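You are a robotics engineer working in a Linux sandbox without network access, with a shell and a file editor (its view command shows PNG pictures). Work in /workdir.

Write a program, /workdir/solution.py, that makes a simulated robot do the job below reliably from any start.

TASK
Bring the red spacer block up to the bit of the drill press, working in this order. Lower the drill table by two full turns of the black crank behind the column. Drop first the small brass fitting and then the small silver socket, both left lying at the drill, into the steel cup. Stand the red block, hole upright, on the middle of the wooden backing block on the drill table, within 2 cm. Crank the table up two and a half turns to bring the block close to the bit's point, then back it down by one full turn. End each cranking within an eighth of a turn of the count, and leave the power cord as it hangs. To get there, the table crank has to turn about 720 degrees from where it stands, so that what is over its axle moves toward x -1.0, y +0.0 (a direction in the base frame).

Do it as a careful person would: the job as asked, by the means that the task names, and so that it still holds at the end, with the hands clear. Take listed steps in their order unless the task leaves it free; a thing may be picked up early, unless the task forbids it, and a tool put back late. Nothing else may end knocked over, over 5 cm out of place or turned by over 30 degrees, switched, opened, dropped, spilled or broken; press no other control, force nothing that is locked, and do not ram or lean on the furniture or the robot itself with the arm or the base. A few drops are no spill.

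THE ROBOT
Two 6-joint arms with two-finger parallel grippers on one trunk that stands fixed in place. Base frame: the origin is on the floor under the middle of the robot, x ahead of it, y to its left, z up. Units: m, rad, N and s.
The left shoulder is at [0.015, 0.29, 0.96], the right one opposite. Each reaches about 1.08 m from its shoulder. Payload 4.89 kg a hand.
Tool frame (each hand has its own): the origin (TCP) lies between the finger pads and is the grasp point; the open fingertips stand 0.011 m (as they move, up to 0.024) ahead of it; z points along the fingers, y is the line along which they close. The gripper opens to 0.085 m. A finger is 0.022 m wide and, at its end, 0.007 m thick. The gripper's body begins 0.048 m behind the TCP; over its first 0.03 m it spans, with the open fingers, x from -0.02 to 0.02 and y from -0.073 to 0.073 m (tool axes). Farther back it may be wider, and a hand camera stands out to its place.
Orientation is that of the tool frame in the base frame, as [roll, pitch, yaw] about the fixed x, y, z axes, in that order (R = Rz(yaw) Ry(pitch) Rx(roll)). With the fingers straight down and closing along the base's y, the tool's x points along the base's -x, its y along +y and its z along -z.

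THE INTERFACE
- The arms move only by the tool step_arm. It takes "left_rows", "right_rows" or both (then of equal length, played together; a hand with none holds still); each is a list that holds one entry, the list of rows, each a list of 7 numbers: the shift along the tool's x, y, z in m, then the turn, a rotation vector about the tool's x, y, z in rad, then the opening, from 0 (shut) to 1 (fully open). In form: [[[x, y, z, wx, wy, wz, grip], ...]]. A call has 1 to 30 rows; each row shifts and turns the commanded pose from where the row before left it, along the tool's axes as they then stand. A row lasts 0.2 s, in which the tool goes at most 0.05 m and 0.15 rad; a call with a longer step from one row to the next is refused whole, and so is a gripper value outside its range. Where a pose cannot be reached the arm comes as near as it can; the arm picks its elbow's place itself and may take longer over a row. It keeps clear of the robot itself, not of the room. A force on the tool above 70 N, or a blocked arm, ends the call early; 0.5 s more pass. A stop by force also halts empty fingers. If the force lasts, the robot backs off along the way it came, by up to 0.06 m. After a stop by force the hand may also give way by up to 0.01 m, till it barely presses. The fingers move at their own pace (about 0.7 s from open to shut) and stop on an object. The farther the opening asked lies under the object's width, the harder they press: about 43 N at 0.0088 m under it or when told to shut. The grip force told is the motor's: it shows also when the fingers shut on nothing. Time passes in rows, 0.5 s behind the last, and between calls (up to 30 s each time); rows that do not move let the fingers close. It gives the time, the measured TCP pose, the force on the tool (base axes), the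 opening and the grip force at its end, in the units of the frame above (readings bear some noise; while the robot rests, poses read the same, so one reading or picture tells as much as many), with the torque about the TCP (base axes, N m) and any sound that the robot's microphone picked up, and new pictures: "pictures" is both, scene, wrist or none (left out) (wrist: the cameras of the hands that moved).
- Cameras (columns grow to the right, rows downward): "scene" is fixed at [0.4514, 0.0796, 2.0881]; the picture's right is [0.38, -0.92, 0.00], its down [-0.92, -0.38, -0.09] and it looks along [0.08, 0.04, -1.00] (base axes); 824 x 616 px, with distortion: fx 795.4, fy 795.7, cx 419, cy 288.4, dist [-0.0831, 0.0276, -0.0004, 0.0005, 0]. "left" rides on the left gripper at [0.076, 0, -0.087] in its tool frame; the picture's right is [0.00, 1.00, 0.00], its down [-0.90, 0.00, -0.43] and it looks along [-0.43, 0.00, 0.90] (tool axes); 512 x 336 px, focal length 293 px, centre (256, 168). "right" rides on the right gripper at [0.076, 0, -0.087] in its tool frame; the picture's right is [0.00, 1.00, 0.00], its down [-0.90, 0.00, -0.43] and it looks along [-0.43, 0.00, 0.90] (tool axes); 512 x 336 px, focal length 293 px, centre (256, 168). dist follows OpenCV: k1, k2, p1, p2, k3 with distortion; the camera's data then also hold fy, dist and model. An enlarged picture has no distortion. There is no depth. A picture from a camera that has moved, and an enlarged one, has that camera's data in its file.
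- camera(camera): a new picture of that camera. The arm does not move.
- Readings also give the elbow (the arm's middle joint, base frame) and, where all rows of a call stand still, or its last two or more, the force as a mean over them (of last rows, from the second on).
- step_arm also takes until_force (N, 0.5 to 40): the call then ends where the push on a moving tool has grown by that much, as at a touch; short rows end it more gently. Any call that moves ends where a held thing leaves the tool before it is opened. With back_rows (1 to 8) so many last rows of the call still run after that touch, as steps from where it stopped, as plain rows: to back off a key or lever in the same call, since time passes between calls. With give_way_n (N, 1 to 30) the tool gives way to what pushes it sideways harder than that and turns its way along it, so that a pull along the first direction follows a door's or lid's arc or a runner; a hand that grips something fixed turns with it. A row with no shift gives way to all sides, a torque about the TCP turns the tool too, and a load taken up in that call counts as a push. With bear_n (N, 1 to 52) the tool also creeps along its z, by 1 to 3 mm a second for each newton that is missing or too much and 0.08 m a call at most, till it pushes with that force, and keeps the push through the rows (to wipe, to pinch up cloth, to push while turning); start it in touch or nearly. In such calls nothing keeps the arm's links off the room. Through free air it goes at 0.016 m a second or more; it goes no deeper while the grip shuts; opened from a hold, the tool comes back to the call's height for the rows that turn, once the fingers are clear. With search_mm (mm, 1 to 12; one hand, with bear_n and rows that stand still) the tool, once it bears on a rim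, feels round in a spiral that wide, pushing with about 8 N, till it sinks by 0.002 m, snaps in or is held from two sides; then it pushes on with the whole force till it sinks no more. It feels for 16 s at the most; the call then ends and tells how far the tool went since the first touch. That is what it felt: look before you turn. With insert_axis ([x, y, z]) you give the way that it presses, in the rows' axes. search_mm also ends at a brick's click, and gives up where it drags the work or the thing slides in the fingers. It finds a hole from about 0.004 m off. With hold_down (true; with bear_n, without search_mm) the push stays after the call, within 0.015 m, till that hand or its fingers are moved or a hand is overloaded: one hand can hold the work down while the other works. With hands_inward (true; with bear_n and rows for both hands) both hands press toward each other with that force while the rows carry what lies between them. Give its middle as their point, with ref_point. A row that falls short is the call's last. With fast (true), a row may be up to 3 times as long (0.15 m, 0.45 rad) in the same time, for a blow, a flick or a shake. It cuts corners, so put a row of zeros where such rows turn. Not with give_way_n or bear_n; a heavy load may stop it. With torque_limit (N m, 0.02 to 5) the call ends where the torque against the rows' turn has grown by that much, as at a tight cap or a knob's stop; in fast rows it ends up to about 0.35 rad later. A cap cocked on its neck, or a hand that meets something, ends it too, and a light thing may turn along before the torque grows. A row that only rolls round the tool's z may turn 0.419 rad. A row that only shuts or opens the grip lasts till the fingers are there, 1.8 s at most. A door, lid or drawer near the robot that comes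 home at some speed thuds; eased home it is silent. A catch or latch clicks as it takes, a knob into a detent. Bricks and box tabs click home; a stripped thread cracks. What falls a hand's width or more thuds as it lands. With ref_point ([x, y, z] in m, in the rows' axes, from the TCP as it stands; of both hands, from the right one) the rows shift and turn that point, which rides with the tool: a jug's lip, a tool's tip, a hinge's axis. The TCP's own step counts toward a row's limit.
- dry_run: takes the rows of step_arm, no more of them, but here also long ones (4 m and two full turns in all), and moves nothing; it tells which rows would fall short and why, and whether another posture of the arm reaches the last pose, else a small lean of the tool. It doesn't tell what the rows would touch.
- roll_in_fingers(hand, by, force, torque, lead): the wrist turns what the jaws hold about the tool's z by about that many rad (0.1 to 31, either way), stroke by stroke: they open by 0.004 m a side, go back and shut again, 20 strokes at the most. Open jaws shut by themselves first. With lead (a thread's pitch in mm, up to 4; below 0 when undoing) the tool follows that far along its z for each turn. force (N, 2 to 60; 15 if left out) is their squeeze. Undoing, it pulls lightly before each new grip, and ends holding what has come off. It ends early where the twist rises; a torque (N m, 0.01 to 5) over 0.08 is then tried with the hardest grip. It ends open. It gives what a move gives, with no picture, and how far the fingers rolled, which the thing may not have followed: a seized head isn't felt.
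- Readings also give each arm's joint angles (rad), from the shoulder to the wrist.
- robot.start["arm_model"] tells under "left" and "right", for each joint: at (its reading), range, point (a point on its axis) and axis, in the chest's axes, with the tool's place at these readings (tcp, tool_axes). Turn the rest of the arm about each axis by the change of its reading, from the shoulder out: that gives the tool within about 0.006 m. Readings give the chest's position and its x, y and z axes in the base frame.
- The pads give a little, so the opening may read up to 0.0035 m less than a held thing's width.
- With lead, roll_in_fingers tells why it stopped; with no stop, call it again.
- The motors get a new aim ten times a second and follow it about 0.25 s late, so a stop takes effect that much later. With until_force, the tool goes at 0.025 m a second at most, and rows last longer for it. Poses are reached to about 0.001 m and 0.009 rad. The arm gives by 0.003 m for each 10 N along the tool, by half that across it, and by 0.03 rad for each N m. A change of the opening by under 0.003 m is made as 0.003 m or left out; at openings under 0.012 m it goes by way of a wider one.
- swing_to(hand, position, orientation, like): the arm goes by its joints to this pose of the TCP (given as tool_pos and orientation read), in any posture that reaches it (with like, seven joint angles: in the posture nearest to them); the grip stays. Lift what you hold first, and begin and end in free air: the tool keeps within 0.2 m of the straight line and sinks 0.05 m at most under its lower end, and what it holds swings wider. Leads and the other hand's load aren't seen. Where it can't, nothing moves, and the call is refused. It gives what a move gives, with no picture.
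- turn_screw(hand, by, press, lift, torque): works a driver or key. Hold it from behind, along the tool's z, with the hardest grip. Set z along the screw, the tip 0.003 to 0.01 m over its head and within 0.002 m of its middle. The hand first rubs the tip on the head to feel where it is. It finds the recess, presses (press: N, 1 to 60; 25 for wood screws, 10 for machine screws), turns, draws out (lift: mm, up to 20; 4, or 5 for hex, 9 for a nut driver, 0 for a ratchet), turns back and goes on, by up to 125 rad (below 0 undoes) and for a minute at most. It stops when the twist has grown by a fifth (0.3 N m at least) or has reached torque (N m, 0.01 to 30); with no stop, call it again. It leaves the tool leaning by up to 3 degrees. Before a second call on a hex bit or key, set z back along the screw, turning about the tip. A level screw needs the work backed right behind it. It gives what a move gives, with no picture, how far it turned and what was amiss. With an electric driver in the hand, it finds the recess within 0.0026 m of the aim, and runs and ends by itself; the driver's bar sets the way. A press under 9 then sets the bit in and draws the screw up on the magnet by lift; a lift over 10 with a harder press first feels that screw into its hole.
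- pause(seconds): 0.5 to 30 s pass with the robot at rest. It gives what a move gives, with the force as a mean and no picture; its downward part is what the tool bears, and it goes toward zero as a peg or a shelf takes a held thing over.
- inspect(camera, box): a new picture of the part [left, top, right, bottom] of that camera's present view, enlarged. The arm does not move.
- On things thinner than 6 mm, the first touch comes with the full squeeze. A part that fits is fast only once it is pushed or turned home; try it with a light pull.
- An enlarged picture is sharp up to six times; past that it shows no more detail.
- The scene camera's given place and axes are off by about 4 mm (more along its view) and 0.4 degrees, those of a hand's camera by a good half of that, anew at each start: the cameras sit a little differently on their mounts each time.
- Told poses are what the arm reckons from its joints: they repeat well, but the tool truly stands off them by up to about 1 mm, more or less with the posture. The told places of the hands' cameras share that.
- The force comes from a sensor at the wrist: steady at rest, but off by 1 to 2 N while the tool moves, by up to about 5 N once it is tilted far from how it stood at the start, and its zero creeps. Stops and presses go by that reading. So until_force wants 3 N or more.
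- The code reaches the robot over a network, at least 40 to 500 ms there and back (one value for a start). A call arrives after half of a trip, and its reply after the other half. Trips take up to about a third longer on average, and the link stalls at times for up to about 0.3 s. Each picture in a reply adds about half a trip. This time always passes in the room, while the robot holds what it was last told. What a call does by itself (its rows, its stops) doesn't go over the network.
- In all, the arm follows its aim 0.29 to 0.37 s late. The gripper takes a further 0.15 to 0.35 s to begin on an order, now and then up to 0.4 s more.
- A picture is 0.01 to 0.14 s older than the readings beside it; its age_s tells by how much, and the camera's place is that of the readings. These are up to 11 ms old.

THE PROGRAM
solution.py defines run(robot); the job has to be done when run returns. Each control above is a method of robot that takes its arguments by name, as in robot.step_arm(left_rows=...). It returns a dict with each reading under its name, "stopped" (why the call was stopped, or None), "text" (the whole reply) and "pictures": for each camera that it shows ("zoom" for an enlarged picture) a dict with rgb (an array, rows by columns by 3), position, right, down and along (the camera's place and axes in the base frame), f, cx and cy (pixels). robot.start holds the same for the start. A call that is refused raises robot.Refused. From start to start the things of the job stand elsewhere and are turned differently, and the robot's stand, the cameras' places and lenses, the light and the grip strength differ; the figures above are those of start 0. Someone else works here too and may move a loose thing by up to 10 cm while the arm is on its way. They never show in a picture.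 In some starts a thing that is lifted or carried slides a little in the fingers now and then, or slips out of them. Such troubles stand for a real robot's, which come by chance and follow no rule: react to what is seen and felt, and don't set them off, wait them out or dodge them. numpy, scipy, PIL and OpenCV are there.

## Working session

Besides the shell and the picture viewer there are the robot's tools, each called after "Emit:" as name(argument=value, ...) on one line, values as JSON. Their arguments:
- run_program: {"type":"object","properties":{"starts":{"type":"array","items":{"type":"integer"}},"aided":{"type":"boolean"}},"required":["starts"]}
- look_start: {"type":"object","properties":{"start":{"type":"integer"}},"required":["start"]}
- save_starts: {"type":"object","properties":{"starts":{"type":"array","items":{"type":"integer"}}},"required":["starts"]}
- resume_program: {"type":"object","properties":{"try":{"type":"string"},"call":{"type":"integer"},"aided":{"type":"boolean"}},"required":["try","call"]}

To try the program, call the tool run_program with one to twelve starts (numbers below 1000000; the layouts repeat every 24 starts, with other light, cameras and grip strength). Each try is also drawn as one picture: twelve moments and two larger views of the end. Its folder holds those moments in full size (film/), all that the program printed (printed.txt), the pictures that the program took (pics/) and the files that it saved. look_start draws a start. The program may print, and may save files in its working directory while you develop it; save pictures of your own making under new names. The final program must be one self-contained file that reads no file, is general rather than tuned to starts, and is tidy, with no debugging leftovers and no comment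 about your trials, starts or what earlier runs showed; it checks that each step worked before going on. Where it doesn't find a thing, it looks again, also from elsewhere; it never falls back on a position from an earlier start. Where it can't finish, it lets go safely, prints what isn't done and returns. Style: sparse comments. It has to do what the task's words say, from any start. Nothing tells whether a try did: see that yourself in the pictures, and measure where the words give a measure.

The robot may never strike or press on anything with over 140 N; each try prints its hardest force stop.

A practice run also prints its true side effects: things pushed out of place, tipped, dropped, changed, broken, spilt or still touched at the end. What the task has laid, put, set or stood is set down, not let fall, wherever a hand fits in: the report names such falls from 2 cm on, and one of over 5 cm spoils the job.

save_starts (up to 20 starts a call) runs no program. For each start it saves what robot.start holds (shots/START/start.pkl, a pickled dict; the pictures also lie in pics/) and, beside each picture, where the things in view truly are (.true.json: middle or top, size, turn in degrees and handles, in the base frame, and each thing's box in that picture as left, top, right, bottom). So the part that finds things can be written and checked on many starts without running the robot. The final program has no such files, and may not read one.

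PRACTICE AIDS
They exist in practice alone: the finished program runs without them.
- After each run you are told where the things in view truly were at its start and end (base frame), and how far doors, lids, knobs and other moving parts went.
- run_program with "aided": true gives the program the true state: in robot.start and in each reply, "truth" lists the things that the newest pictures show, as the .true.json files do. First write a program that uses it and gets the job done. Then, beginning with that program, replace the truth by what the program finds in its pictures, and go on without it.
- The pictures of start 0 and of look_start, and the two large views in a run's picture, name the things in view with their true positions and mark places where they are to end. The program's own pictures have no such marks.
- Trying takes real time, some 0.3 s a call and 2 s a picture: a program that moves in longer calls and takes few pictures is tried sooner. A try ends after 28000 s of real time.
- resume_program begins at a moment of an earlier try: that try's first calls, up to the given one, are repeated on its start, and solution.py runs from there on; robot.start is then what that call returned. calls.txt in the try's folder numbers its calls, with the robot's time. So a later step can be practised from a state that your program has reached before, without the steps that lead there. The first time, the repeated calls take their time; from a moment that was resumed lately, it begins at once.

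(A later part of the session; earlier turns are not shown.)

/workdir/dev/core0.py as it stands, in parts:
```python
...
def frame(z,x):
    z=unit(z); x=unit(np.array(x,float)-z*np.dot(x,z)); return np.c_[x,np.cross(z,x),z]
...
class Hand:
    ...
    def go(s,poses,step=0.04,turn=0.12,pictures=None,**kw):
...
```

View /workdir/dev/v.png

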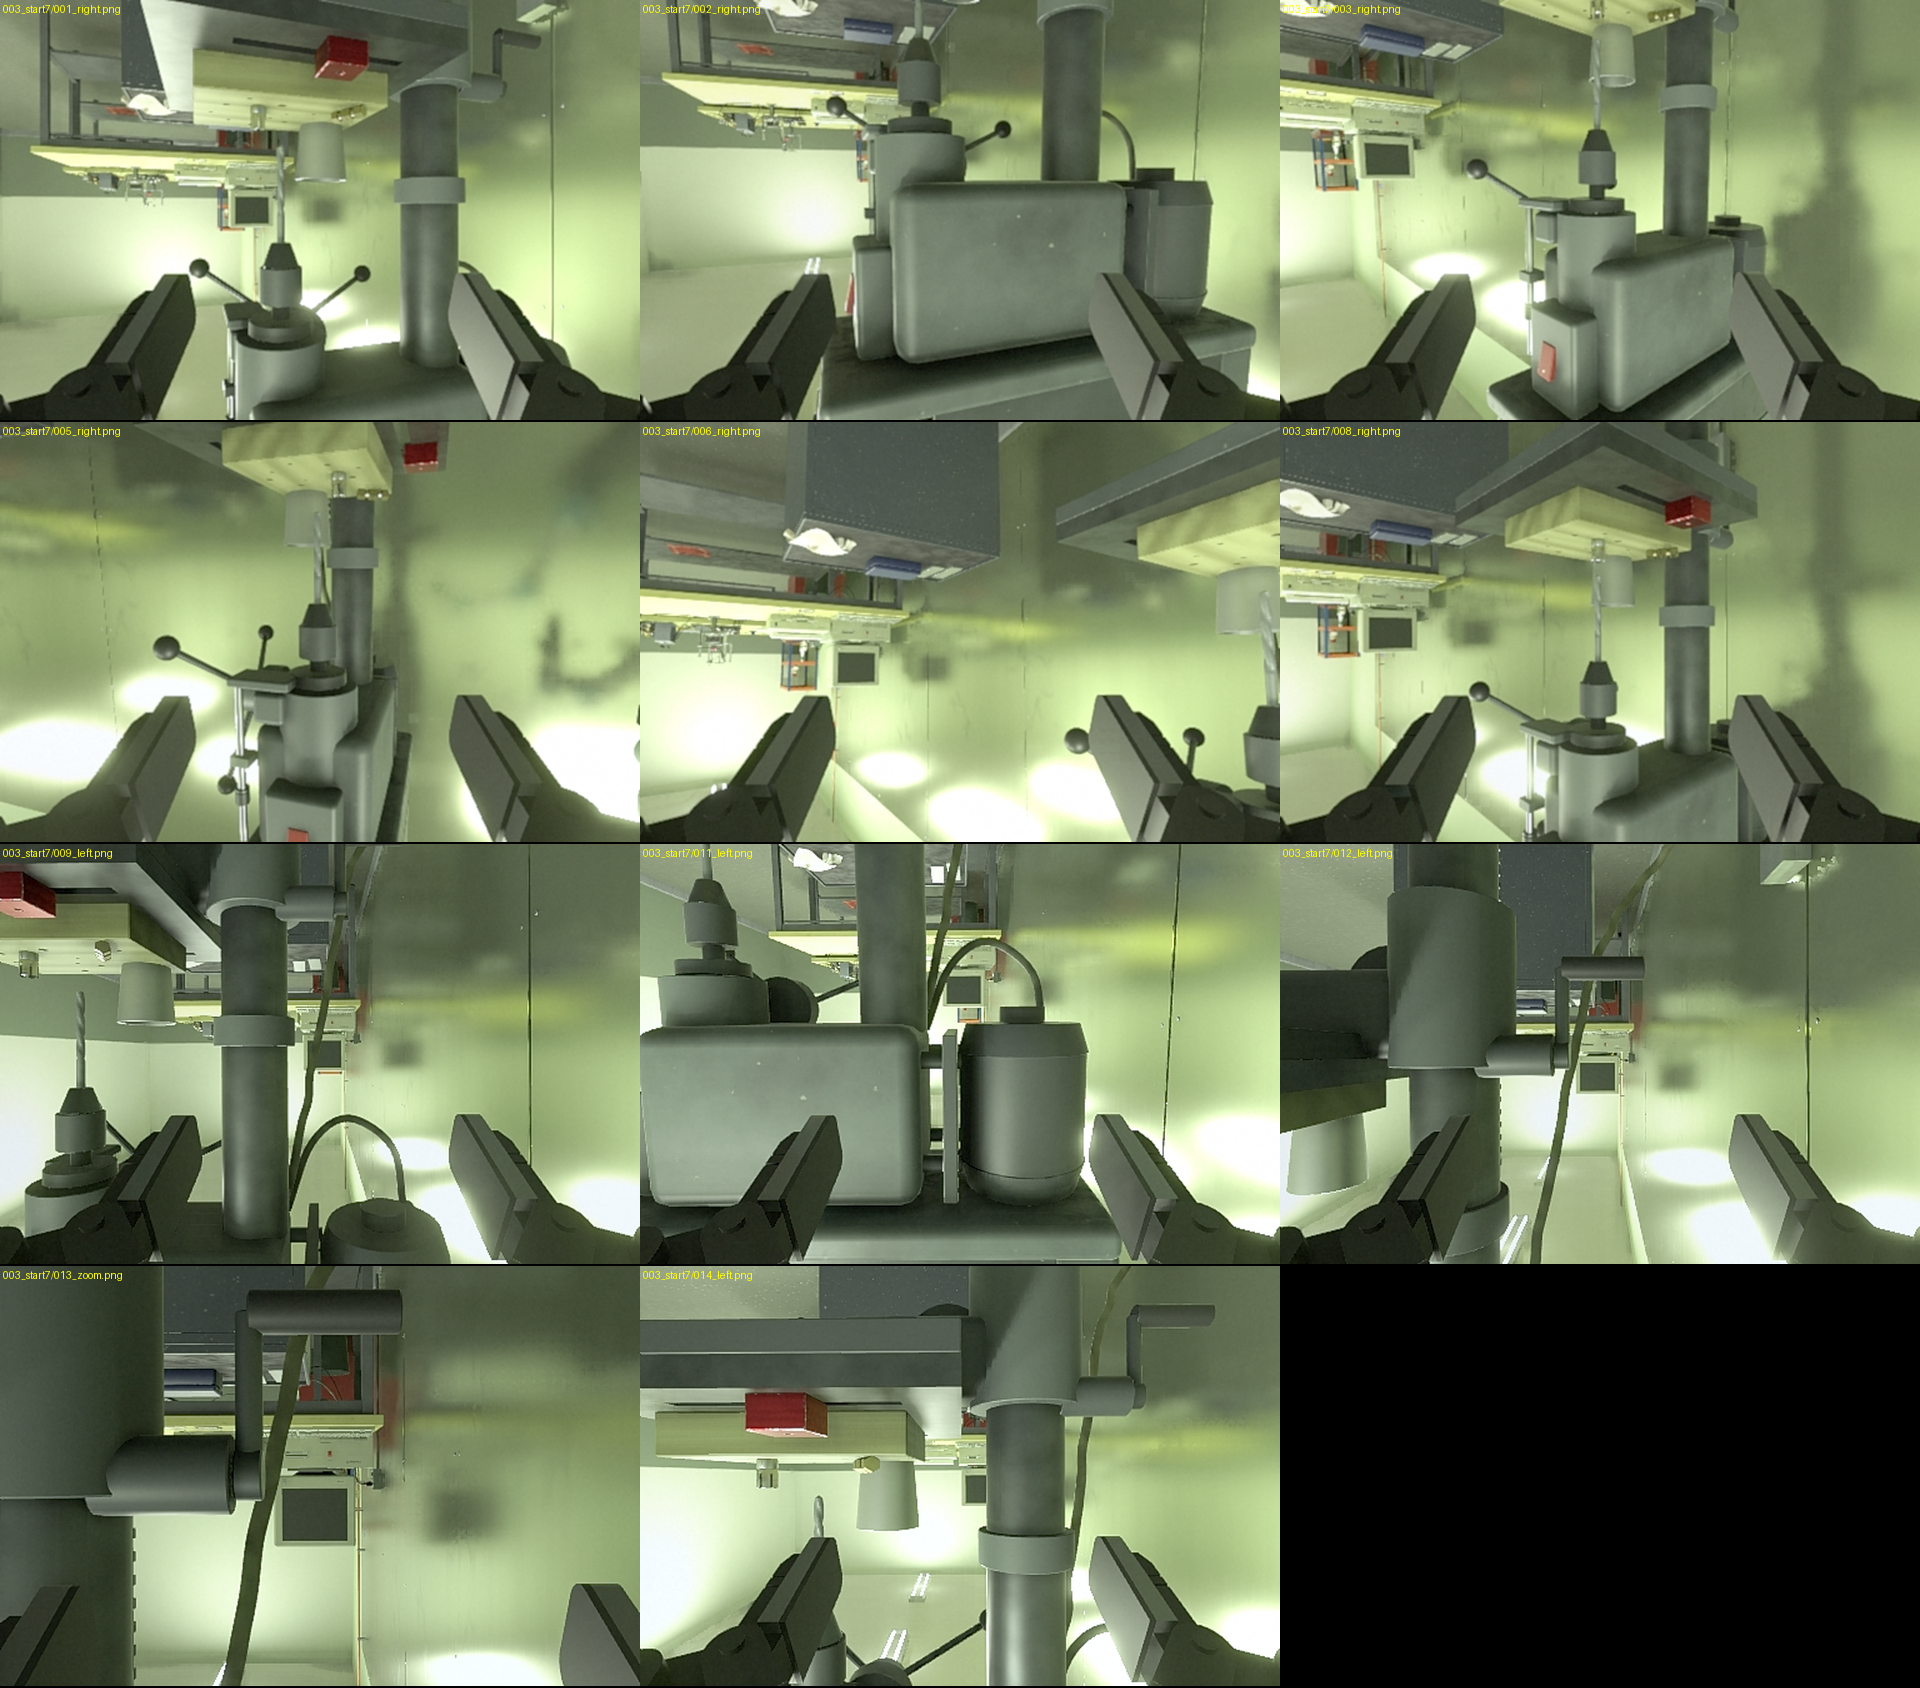

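```bash
cd /workdir; cat > dev/util.py <<'E'
import json,numpy as np,cv2,pickle
from PIL import Image
np.set_printoptions(precision=4,suppress=True,linewidth=160)
def load(path):
    path=path[:-4] if path.endswith('.png') else path
    p=json.load(open(path+'.json'))
    for k in('position','right','down','along'): p[k]=np.array(p[k])
    p['rgb']=np.array(Image.open(path+'.png').convert('RGB')); return p
def Kmat(p): return np.array([[p['f'],0,p['cx']],[0,p.get('fy',p['f']),p['cy']],[0,0,1.]])
def proj(p,P):
    P=np.atleast_2d(P); c=(P-p['position'])@np.c_[p['right'],p['down'],p['along']]
    z=np.maximum(c[:,2],1e-3); x,y=c[:,0]/z,c[:,1]/z
    if 'dist' in p:
        k1,k2,p1,p2,k3=p['dist']; r=np.minimum(x*x+y*y,1.0); g=1+k1*r+k2*r*r+k3*r**3
        x,y=x*g+2*p1*x*y+p2*(r+2*x*x),y*g+p1*(r+2*y*y)+2*p2*x*y
    return np.c_[p['f']*x+p['cx'],p.get('fy',p['f'])*y+p['cy']]
def ray(p,uv):
    n=cv2.undistortPoints(np.array(uv,float).reshape(-1,1,2),Kmat(p),np.array(p.get('dist',[0,0,0,0,0]),float)).reshape(-1,2)
    d=n[:,:1]*p['right']+n[:,1:]*p['down']+p['along']; return d/np.linalg.norm(d,axis=1)[:,None]
def hit(p,uv,ax,val):
    d=ray(p,uv); return p['position']+d*((val-p['position'][ax])/d[:,ax])[:,None]
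def tri(obs):
    A=np.zeros((3,3));b=np.zeros(3)
    for p,uv in obs:
        d=ray(p,uv)[0]; M=np.eye(3)-np.outer(d,d); A+=M;b+=M@p['position']
    X=np.linalg.solve(A,b); return X,[np.linalg.norm(proj(p,X)[0]-uv).round(1) for p,uv in obs]
E
cat > dev/t1.py <<'E'
import sys; sys.path.insert(0,'dev')
from util import *
D='runs/003_start7/pics/'
N=['001_right','002_right','003_right','005_right','006_right','008_right','009_left','011_left','012_left','013_zoom','014_left']
P=[load(D+n) for n in N]
O=np.array([0.87,-0.04,0])
def ob(x,y):
    i=int(y//422)*3+int(x//640); s=P[i]['rgb'].shape[1]/640
    return P[i],np.array([x%640,y%422])*s
def T(n,*pts):
    X,e=tri([ob(*q) for q in pts]); print(n,X-O,e)
def H(n,q,ax,v):
    p,uv=ob(*q); print(n,hit(p,uv,ax,v+O[ax])[0]-O)
print(P[9]['rgb'].shape,{k:v for k,v in P[9].items() if k!='rgb'})
H('bit tip',(281,147),0,0.004);H('bit tip',(80,991),0,0.004);H('bit tip',(819,1496),0,0.004)
H('chuck nose',(280,243),0,-0.005);H('chuck nose',(80,1088),0,-0.005)
H('chuck l',(262,290),0,0.004);H('chuck r',(301,290),0,0.004)
H('quill l',(658,995),0,0.004);H('quill r',(768,995),0,0.004);H('quill b',(712,975),0,-0.04);H('quill b2',(712,960),0,-0.03)
T('knob1',(199,268),(835,105),(1477,169),(167,648),(1479,691))
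T('knob2',(362,273),(1003,129),(265,632),(1193,736))
T('depthstop',(233,676),(1519,722),(1524,200))
T('col collar L',(214,1030),(979,1550)); 
for q in [(1410,1120),(1500,1120),(1388,980),(1516,980),(988,1620),(1065,1620),(222,1100),(286,1100),(214,1030),(294,1030),(250,1015),(250,1045),(1450,886),(1450,1068)]: H('col',q,0,0.004)
T('handle end',(1644,967),(1214,1315),(541,41))
T('handle base',(1560,967),(1133,1315),(497,37))
for q in [(247,1290),(247,1333),(402,1290),(402,1333),(236,1400),(261,1400),(235,1436),(235,1512),(265,1452),(265,1498)]: H('crank',q,0,-0.016)
T('head corner front',(893,185),(1597,262))
T('head corner back',(1128,183),(920,1027))
T('motor bottom',(1155,169),(1022,1007),(1725,216))
H('motor l',(960,1100),0,0.004);H('motor r',(1086,1100),0,0.004);H('motor b',(1022,1023),0,-0.05)
T('switch',(1548,361),(849,297))
T('table corner near right',(1597,440),(154,0))
T('table corner far right',(1057,510),(1456,500))
T('outlet',(1760,884),(517,21))
T('loop',(985,940),(345,1117))
E
python3 dev/t1.py
```

```text
(336, 512, 3) {'position': array([0.519 , 0.3208, 1.0697]), 'right': array([-0.0004,  1.    ,  0.0011]), 'down': array([-0.0027, -0.0011,  1.    ]), 'along': array([1.    , 0.0004, 0.0027]), 'f': 546.8, 'cx': 256.0, 'cy': 164.3, 'age_s': 0.019}
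bit tip [0.004  0.0003 1.1711]
bit tip [0.004  0.0043 1.1728]
bit tip [0.004  0.0036 1.1709]
chuck nose [-0.005  -0.003   1.2913]
chuck nose [-0.005   0.0096  1.2922]
chuck l [ 0.004  -0.0238  1.3499]
chuck r [0.004  0.0264 1.3534]
quill l [ 0.004  -0.0683  1.4269]
quill r [0.004  0.0663 1.4274]
quill b [-0.04    0.0288  1.4077]
quill b2 [-0.03    0.0235  1.3901]
knob1 [ 0.1749 -0.0984  1.3447] [np.float64(0.7), np.float64(0.6), np.float64(0.4), np.float64(0.3), np.float64(0.3)]
knob2 [0.178  0.1941 1.3695] [np.float64(0.2), np.float64(0.3), np.float64(0.3), np.float64(0.8)]
depthstop [ 0.1028 -0.0633  1.3876] [np.float64(1.2), np.float64(2.6), np.float64(2.5)]
col collar L [-0.0072  0.172   1.2239] [np.float64(1.4), np.float64(1.6)]
col [0.004  0.1764 1.1345]
col [0.004  0.2637 1.1346]
col [0.004  0.1555 0.9988]
col [0.004  0.2795 0.999 ]
col [0.004  0.1807 1.3014]
col [0.004  0.2616 1.3016]
col [0.004  0.1797 1.3085]
col [0.004  0.2591 1.3087]
col [0.004  0.1701 1.2216]
col [0.004  0.2692 1.2219]
col [0.004  0.2148 1.2031]
col [0.004  0.2146 1.2403]
col [0.004  0.2158 0.908 ]
col [0.004  0.2153 1.0841]
handle end [-0.0243  0.3997  0.9929] [np.float64(0.4), np.float64(1.1), np.float64(0.6)]
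handle base [-0.0152  0.3243  0.9912] [np.float64(0.2), np.float64(1.1), np.float64(0.9)]
crank [-0.016   0.3253  0.9817]
crank [-0.016   0.3253  1.0028]
crank [-0.016   0.4012  0.9818]
crank [-0.016   0.4012  1.0029]
crank [-0.016   0.3198  1.0356]
crank [-0.016   0.3321  1.0356]
crank [-0.016   0.3193  1.0532]
crank [-0.016   0.3192  1.0905]
crank [-0.016   0.334   1.0611]
crank [-0.016   0.334   1.0836]
head corner front [-0.0413 -0.0413  1.4636] [np.float64(0.4), np.float64(0.3)]
head corner back [-0.066   0.2594  1.464 ] [np.float64(0.3), np.float64(0.4)]
motor bottom [0.0101 0.3799 1.4429] [np.float64(1.4), np.float64(0.7), np.float64(0.8)]
motor l [0.004  0.3011 1.5596]
motor r [0.004  0.4608 1.5602]
motor b [-0.05    0.369   1.4612]
switch [ 0.0009 -0.0897  1.5978] [np.float64(1.8), np.float64(1.9)]
table corner near right [-0.1392 -0.1322  1.0838] [np.float64(3.1), np.float64(3.7)]
table corner far right [ 0.1604 -0.14    1.0558] [np.float64(0.7), np.float64(0.6)]
outlet [0.2153 0.6083 0.81  ] [np.float64(0.4), np.float64(0.3)]
loop [0.0926 0.3382 1.3456] [np.float64(0.1), np.float64(0.1)]
```

```bash
cd /workdir; cat > dev/wire.py <<'E'
import sys; sys.path.insert(0,'/workdir/dev')
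from util import *
def box(lo,hi):
    c=np.array([[x,y,z] for x in(lo[0],hi[0]) for y in(lo[1],hi[1]) for z in(lo[2],hi[2])])
    return [np.linspace(c[i],c[j],12) for i in range(8) for j in range(i) if bin(i^j).count('1')==1]
def cyl(a,b,r,r2=None):
    a=np.array(a,float);b=np.array(b,float);r2=r if r2 is None else r2; z=(b-a)/np.linalg.norm(b-a); x=np.cross(z,[1,0.01,0.02]);x/=np.linalg.norm(x);y=np.cross(z,x)
    t=np.linspace(0,2*np.pi,25); c=np.cos(t)[:,None]*x+np.sin(t)[:,None]*y
    return [a+r*c,b+r2*c]+[np.linspace(a+r*c[k],b+r2*c[k],8) for k in (0,6,12,18)]
def draw(p,L,O,yaw=0,s=2,gamma=0.7,col=(255,0,255)):
    im=cv2.resize((255*(p['rgb']/255)**gamma).astype(np.uint8),None,fx=s,fy=s,interpolation=cv2.INTER_CUBIC)
    c,n=np.cos(yaw),np.sin(yaw); R=np.array([[c,-n,0],[n,c,0],[0,0,1]])
    for l in L:
        W=l@R.T+O; W=W[(W-p['position'])@p['along']>0.03]
        if len(W)<2: continue
        uv=proj(p,W)*s
        if np.abs(uv).max()<2e4: cv2.polylines(im,[(uv*16).astype(np.int32)],False,col,1,cv2.LINE_AA,4)
    return im
def grid(ims,cols,out='/workdir/dev/v.png'):
    h=max(i.shape[0] for i in ims);w=max(i.shape[1] for i in ims); W=np.zeros((h*((len(ims)+cols-1)//cols),w*cols,3),np.uint8)
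    for k,i in enumerate(ims): W[k//cols*h:k//cols*h+i.shape[0],k%cols*w:k%cols*w+i.shape[1]]=i
    Image.fromarray(W).save(out)
def model():
    L=box([-0.08,-0.105,1.093],[0.08,0.105,1.131])+box([-0.146,-0.141,1.055],[0.154,0.159,1.093])
    X=0.004
    L+=cyl([X,-0.001,1.171],[X,-0.001,1.3],0.005)+cyl([X,-0.001,1.29],[X,-0.001,1.325],0.012,0.025)+cyl([X,-0.001,1.325],[X,-0.001,1.37],0.025)
    L+=cyl([X,-0.001,1.39],[X,-0.001,1.41],0.04)+cyl([X,-0.001,1.41],[X,-0.001,1.6],0.06)
    L+=box([-0.075,-0.05,1.455],[0.083,0.275,1.69])+box([-0.04,-0.09,1.52],[0.05,0,1.68])+box([-0.12,-0.13,1.69],[0.13,0.5,1.85])
    L+=cyl([X,0.38,1.445],[X,0.38,1.69],0.08)+cyl([X,0.219,0.1],[X,0.219,1.46],0.04)+cyl([X,0.219,1.205],[X,0.219,1.238],0.05)+cyl([X,0.219,0.925],[X,0.219,1.085],0.06)
    L+=cyl([-0.016,0.25,1.07],[-0.016,0.319,1.07],0.018)+cyl([-0.016,0.325,0.99],[-0.016,0.40,0.99],0.0105)+cyl([-0.016,0.326,0.99],[-0.016,0.326,1.07],0.006)
    L+=[np.linspace([-1.5,0.65,0],[1,0.65,0],30)]
    return L
if __name__=='__main__':
    D='runs/003_start7/pics/'
    ims=[draw(load(D+n),model(),np.array([0.87,-0.04,0]),s=1.9) for n in ['002_right','005_right','008_right','011_left','012_left','014_left']]
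    grid(ims,2)
    ims=[draw(load(f'shots/{i}/pics/000_scene'),model(),np.array(o),y,s=1.2) for i,o,y in [(16,[0.502,0.94,0],np.pi/4),(23,[0.481,-0.538,0],-np.pi/4),(4,[0.77,-0.04,0],0),(0,[0.72,-0.04,0],0)]]
    grid(ims,2,'dev/v2.png')
E
python3 dev/wire.py
```

```text
(no output)
```

View /workdir/dev/v.png

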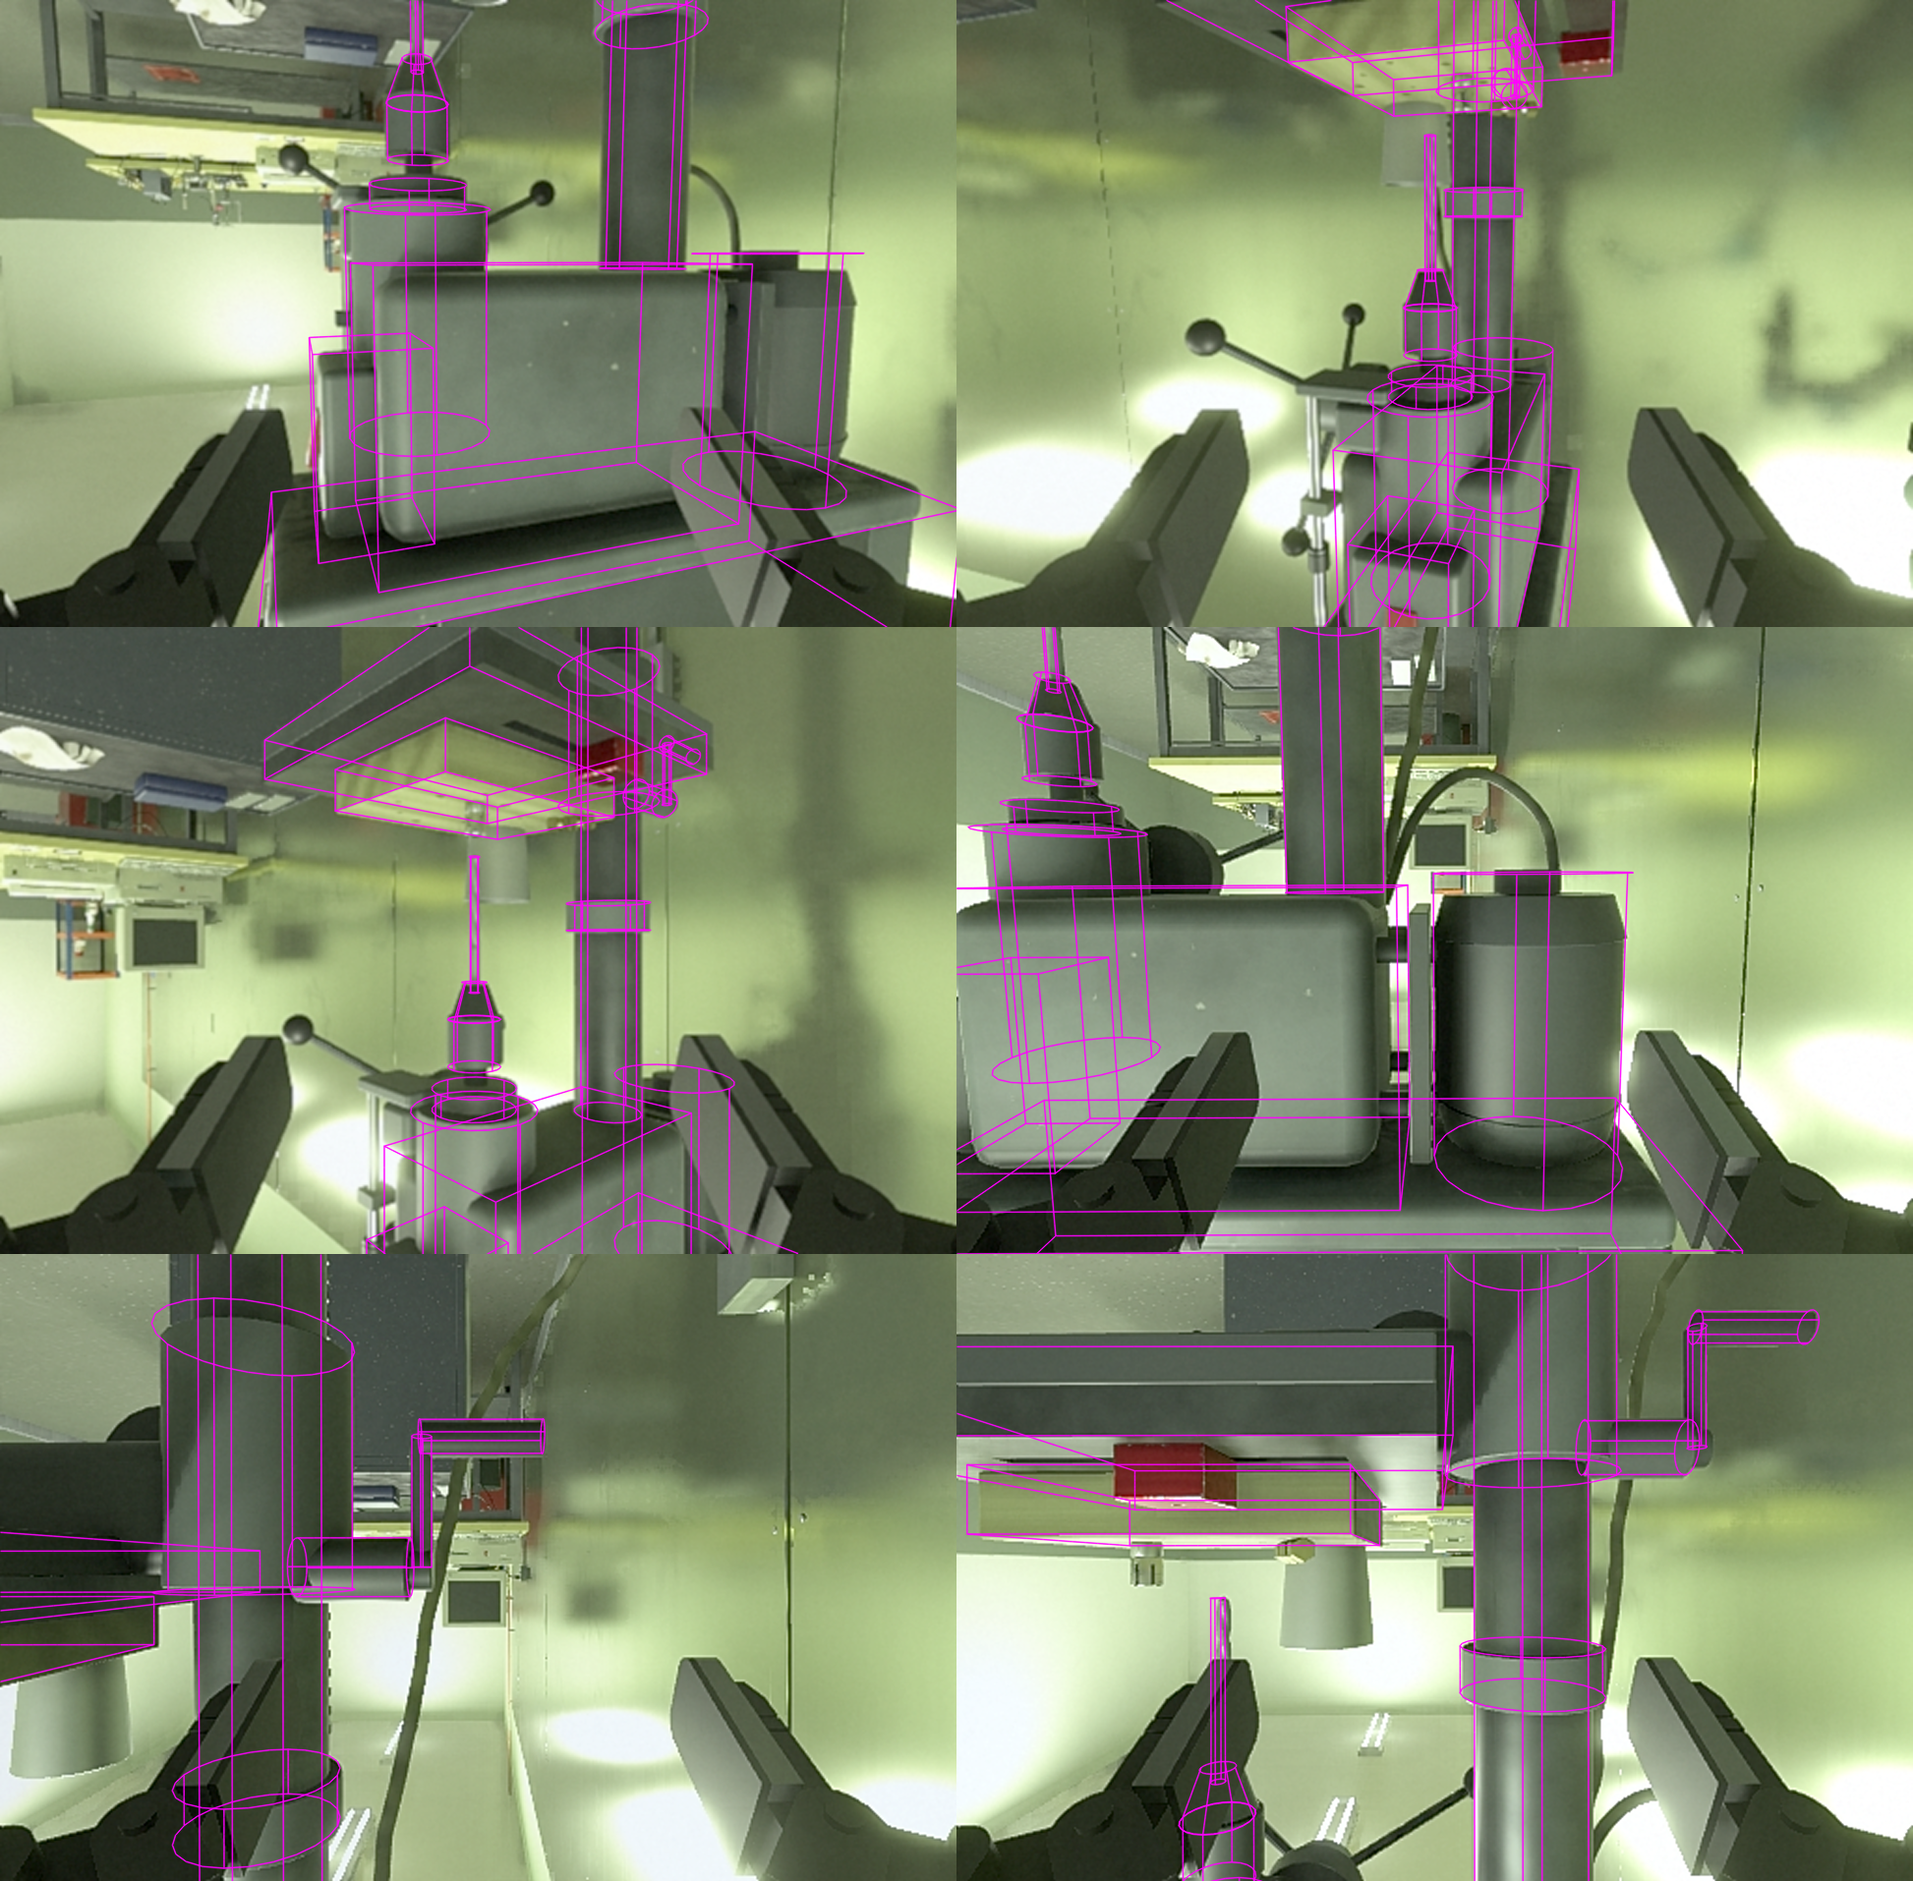

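View /workdir/dev/v2.png

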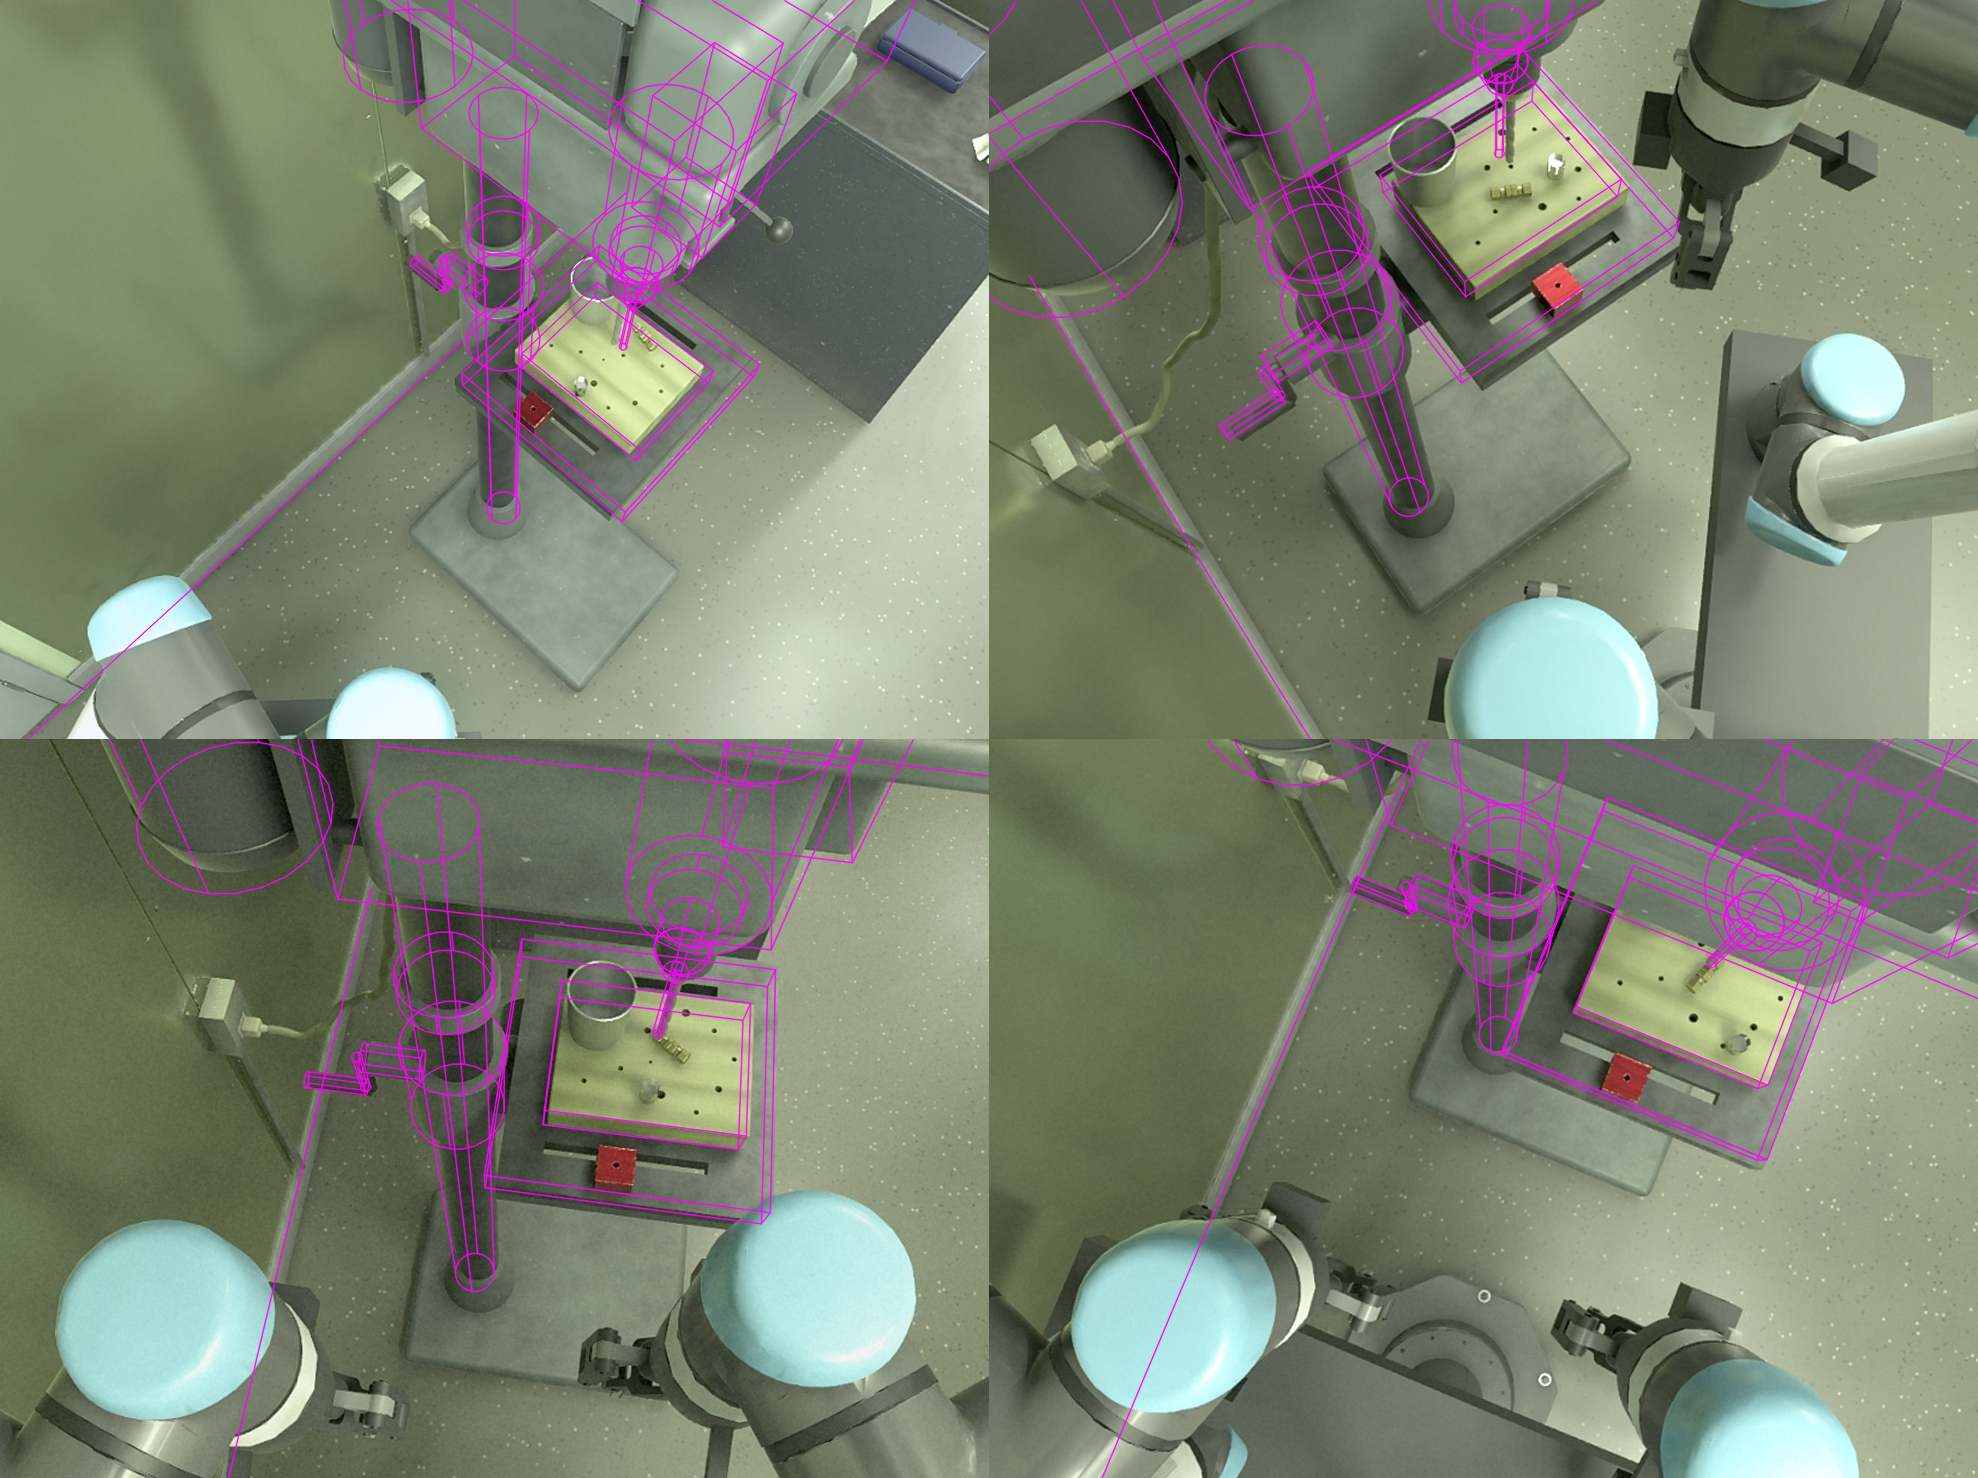

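```bash
cd /workdir; cat > dev/crank1.py <<'E'
def truth(r,n):
    for t in r.get('truth',[]):
        if t['name']==n: return t
def run(robot):
    print(type(robot.start.get('truth')), str(robot.start.get('truth'))[:300])
    L=Hand(robot,'left')
    O=np.array([0.87,-0.04,0])
    def h(th): return O+[-0.016-0.08*np.sin(th),0.378,1.07-0.08*np.cos(th)+0.015*th/(2*np.pi)]
    a=np.radians(-8)
    R=frame([np.cos(a),np.sin(a),0],[0,1,0])
    L.g=0.6
    L.go([(h(0)-0.2*R[:,2]+[0,0,0.1],R),(h(0)-0.08*R[:,2],R)],pictures='wrist')
    L.go([(h(0)-0.004*R[:,2],R)],pictures='both')
    L.g=0.2
    r=L.go([(L.p,R)]*6,pictures='both'); print(r['text'])
    for k in range(16):
        r=L.go([(h(-np.radians(45*k+15*j))-0.004*R[:,2],R) for j in (1,2,3)],pictures='both' if k%2 else None)
        print(k,'T',r['left_ft_torque'],r['left_width'],r['left_gripper_force'],truth(r,'table crank'))
    L.g=0.6
    L.go([(L.p,R)]*4); L.go([(L.p-0.1*R[:,2],R)],pictures='both')
E
cat dev/core0.py dev/crank1.py > solution.py
```

```text
(no output)
```

Emit:
run_program(starts=[7], aided=true)

```text
start 7: the program ran to its end; ended at 37 s after 21 calls; force stops 2, the hardest at 102 N; side effects: none; picture: runs/004_start7/film.png
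truly, at the start (base frame, m): table crank middle [0.854, 0.305, 1.013], turned to -0.0 degrees (shut -2160.0, open 720.0); brass union middle [0.812, 0.025, 1.138], turned 152.0 degrees; oil cup middle [0.911, 0.025, 1.169], turned 59.0 degrees; socket middle [0.836, -0.075, 1.145], turned 11.0 degrees; spacer block middle [0.745, -0.011, 1.106], turned 90.0 degrees; wooden backing block middle [0.87, -0.04, 1.112], turned 90.0 degrees
truly, at the end (base frame, m): table crank middle [0.905, 0.306, 1.027], turned to -423.9 degrees (shut -2160.0, open 720.0); brass union middle [0.812, 0.025, 1.12], turned 152.0 degrees; oil cup middle [0.911, 0.025, 1.151], turned 59.0 degrees; socket middle [0.836, -0.075, 1.128], turned 11.0 degrees; spacer block middle [0.745, -0.011, 1.088], turned 90.0 degrees; wooden backing block middle [0.87, -0.04, 1.095], turned 90.0 degrees; drill press cord middle [0.999, 0.314, 1.048]; drill table middle [0.88, 0.062, 1.023], slid to -0.0177 (shut -0.09, open 0.03); drill press plug middle [1.05, 0.554, 0.728], turned 0.0 degrees
truly, parts that move: table crank turns from -2160 (shut) to 720 (open) degrees: -0 at the start, -439.6 to -0 on the way, -423.9 at the end; drill table slides from -90 (shut) to 30 (open) mm: -0 at the start, -18.3 to -0 on the way, -17.7 at the end; drill chuck turns from 0 (shut) to 360 (open) degrees: 0 at the start, 0 to 0 on the way, 0 at the end
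e on the tool passed its limit at 70 N (the readings are from after the stop); the commanded pose is now the measured one
left at [0.9052 0.339  1.0237] err [ 0.0552  0.0004 -0.1038] 0.035 q [-0.134, 0.899, 0.0, 1.527, 3.974, 1.325, -1.578] F [-0.1, 1.1, -1.4] t 28.1
11 T [-0.13, -0.15, -0.23] 0.022 12.7 {'name': 'table crank', 'centre': [0.907, 0.306, 1.031], 'handles': [[0.928, 0.325, 1.023]], 'moves': 'turns', 'axis': [0.0, 1.0, 0.0], 'pivot': [0.854, 0.283, 1.052], 'now': -428.7, 'shut_open': [-2160.0, 720.0]}
STOP stopped in row 3 (left hand): the held thing left the tool; the commanded pose is now the measured one
left at [0.8561 0.3376 1.0046] err [ 0.0626 -0.001  -0.0976] 0.035 q [-0.143, 0.864, 0.0, 1.693, 4.105, 1.316, -1.578] F [-2.3, 1.4, -0.7] t 29.4
12 T [-0.09, -0.1, -0.18] 0.0155 0.1 {'name': 'table crank', 'centre': [0.905, 0.306, 1.027], 'handles': [[0.926, 0.325, 1.017]], 'moves': 'turns', 'axis': [0.0, 1.0, 0.0], 'pivot': [0.854, 0.283, 1.052], 'now': -423.9, 'shut_open': [-2160.0, 720.0]}
left at [0.8306 0.3374 0.9463] err [ 0.0606 -0.0012 -0.0974] 0.035 q [-0.148, 0.955, 0.0, 1.747, 4.25, 1.311, -1.578] F [-2.7, 1.0, -1.2] t 30.7
13 T [-0.12, -0.2, -0.12] 0.0155 0.0 {'name': 'table crank', 'centre': [0.905, 0.306, 1.027], 'handles': [[0.926, 0.325, 1.017]], 'moves': 'turns', 'axis': [0.0, 1.0, 0.0], 'pivot': [0.854, 0.283, 1.052], 'now': -423.9, 'shut_open': [-2160.0, 720.0]}
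left at [0.8534 0.3376 0.8875] err [ 0.0599 -0.001  -0.0978] 0.035 q [-0.145, 1.103, 0.0, 1.625, 4.276, 1.314, -1.578] F [-2.8, 1.5, -0.4] t 32.1
14 T [-0.09, -0.07, -0.2] 0.0155 0.1 {'name': 'table crank', 'centre': [0.905, 0.306, 1.027], 'handles': [[0.926, 0.325, 1.017]], 'moves': 'turns', 'axis': [0.0, 1.0, 0.0], 'pivot': [0.854, 0.283, 1.052], 'now': -423.9, 'shut_open': [-2160.0, 720.0]}
left at [0.9099 0.3399 0.8611] err [ 0.0599  0.0013 -0.0989] 0.035 q [-0.134, 1.22, 0.0, 1.4, 4.168, 1.325, -1.578] F [-3.1, 1.2, -0.8] t 33.4
15 T [-0.11, -0.13, -0.13] 0.0155 0.1 {'name': 'table crank', 'centre': [0.905, 0.306, 1.027], 'handles': [[0.926, 0.325, 1.017]], 'moves': 'turns', 'axis': [0.0, 1.0, 0.0], 'pivot': [0.854, 0.283, 1.052], 'now': -423.9, 'shut_open': [-2160.0, 720.0]}
left at [0.9097 0.3398 0.8612] err [ 0.0597  0.0012 -0.0988] 0.035 q [-0.134, 1.22, 0.0, 1.4, 4.168, 1.325, -1.578] F [-2.7, 1.2, -0.7] t 35.6
left at [0.8104 0.3507 0.8638] err [ 0.0594 -0.0018 -0.0962] 0.035 q [-0.182, 1.119, 0.0, 1.74, 4.407, 1.278, -1.58] F [-2.6, 0.9, -1.0] t 36.9
```

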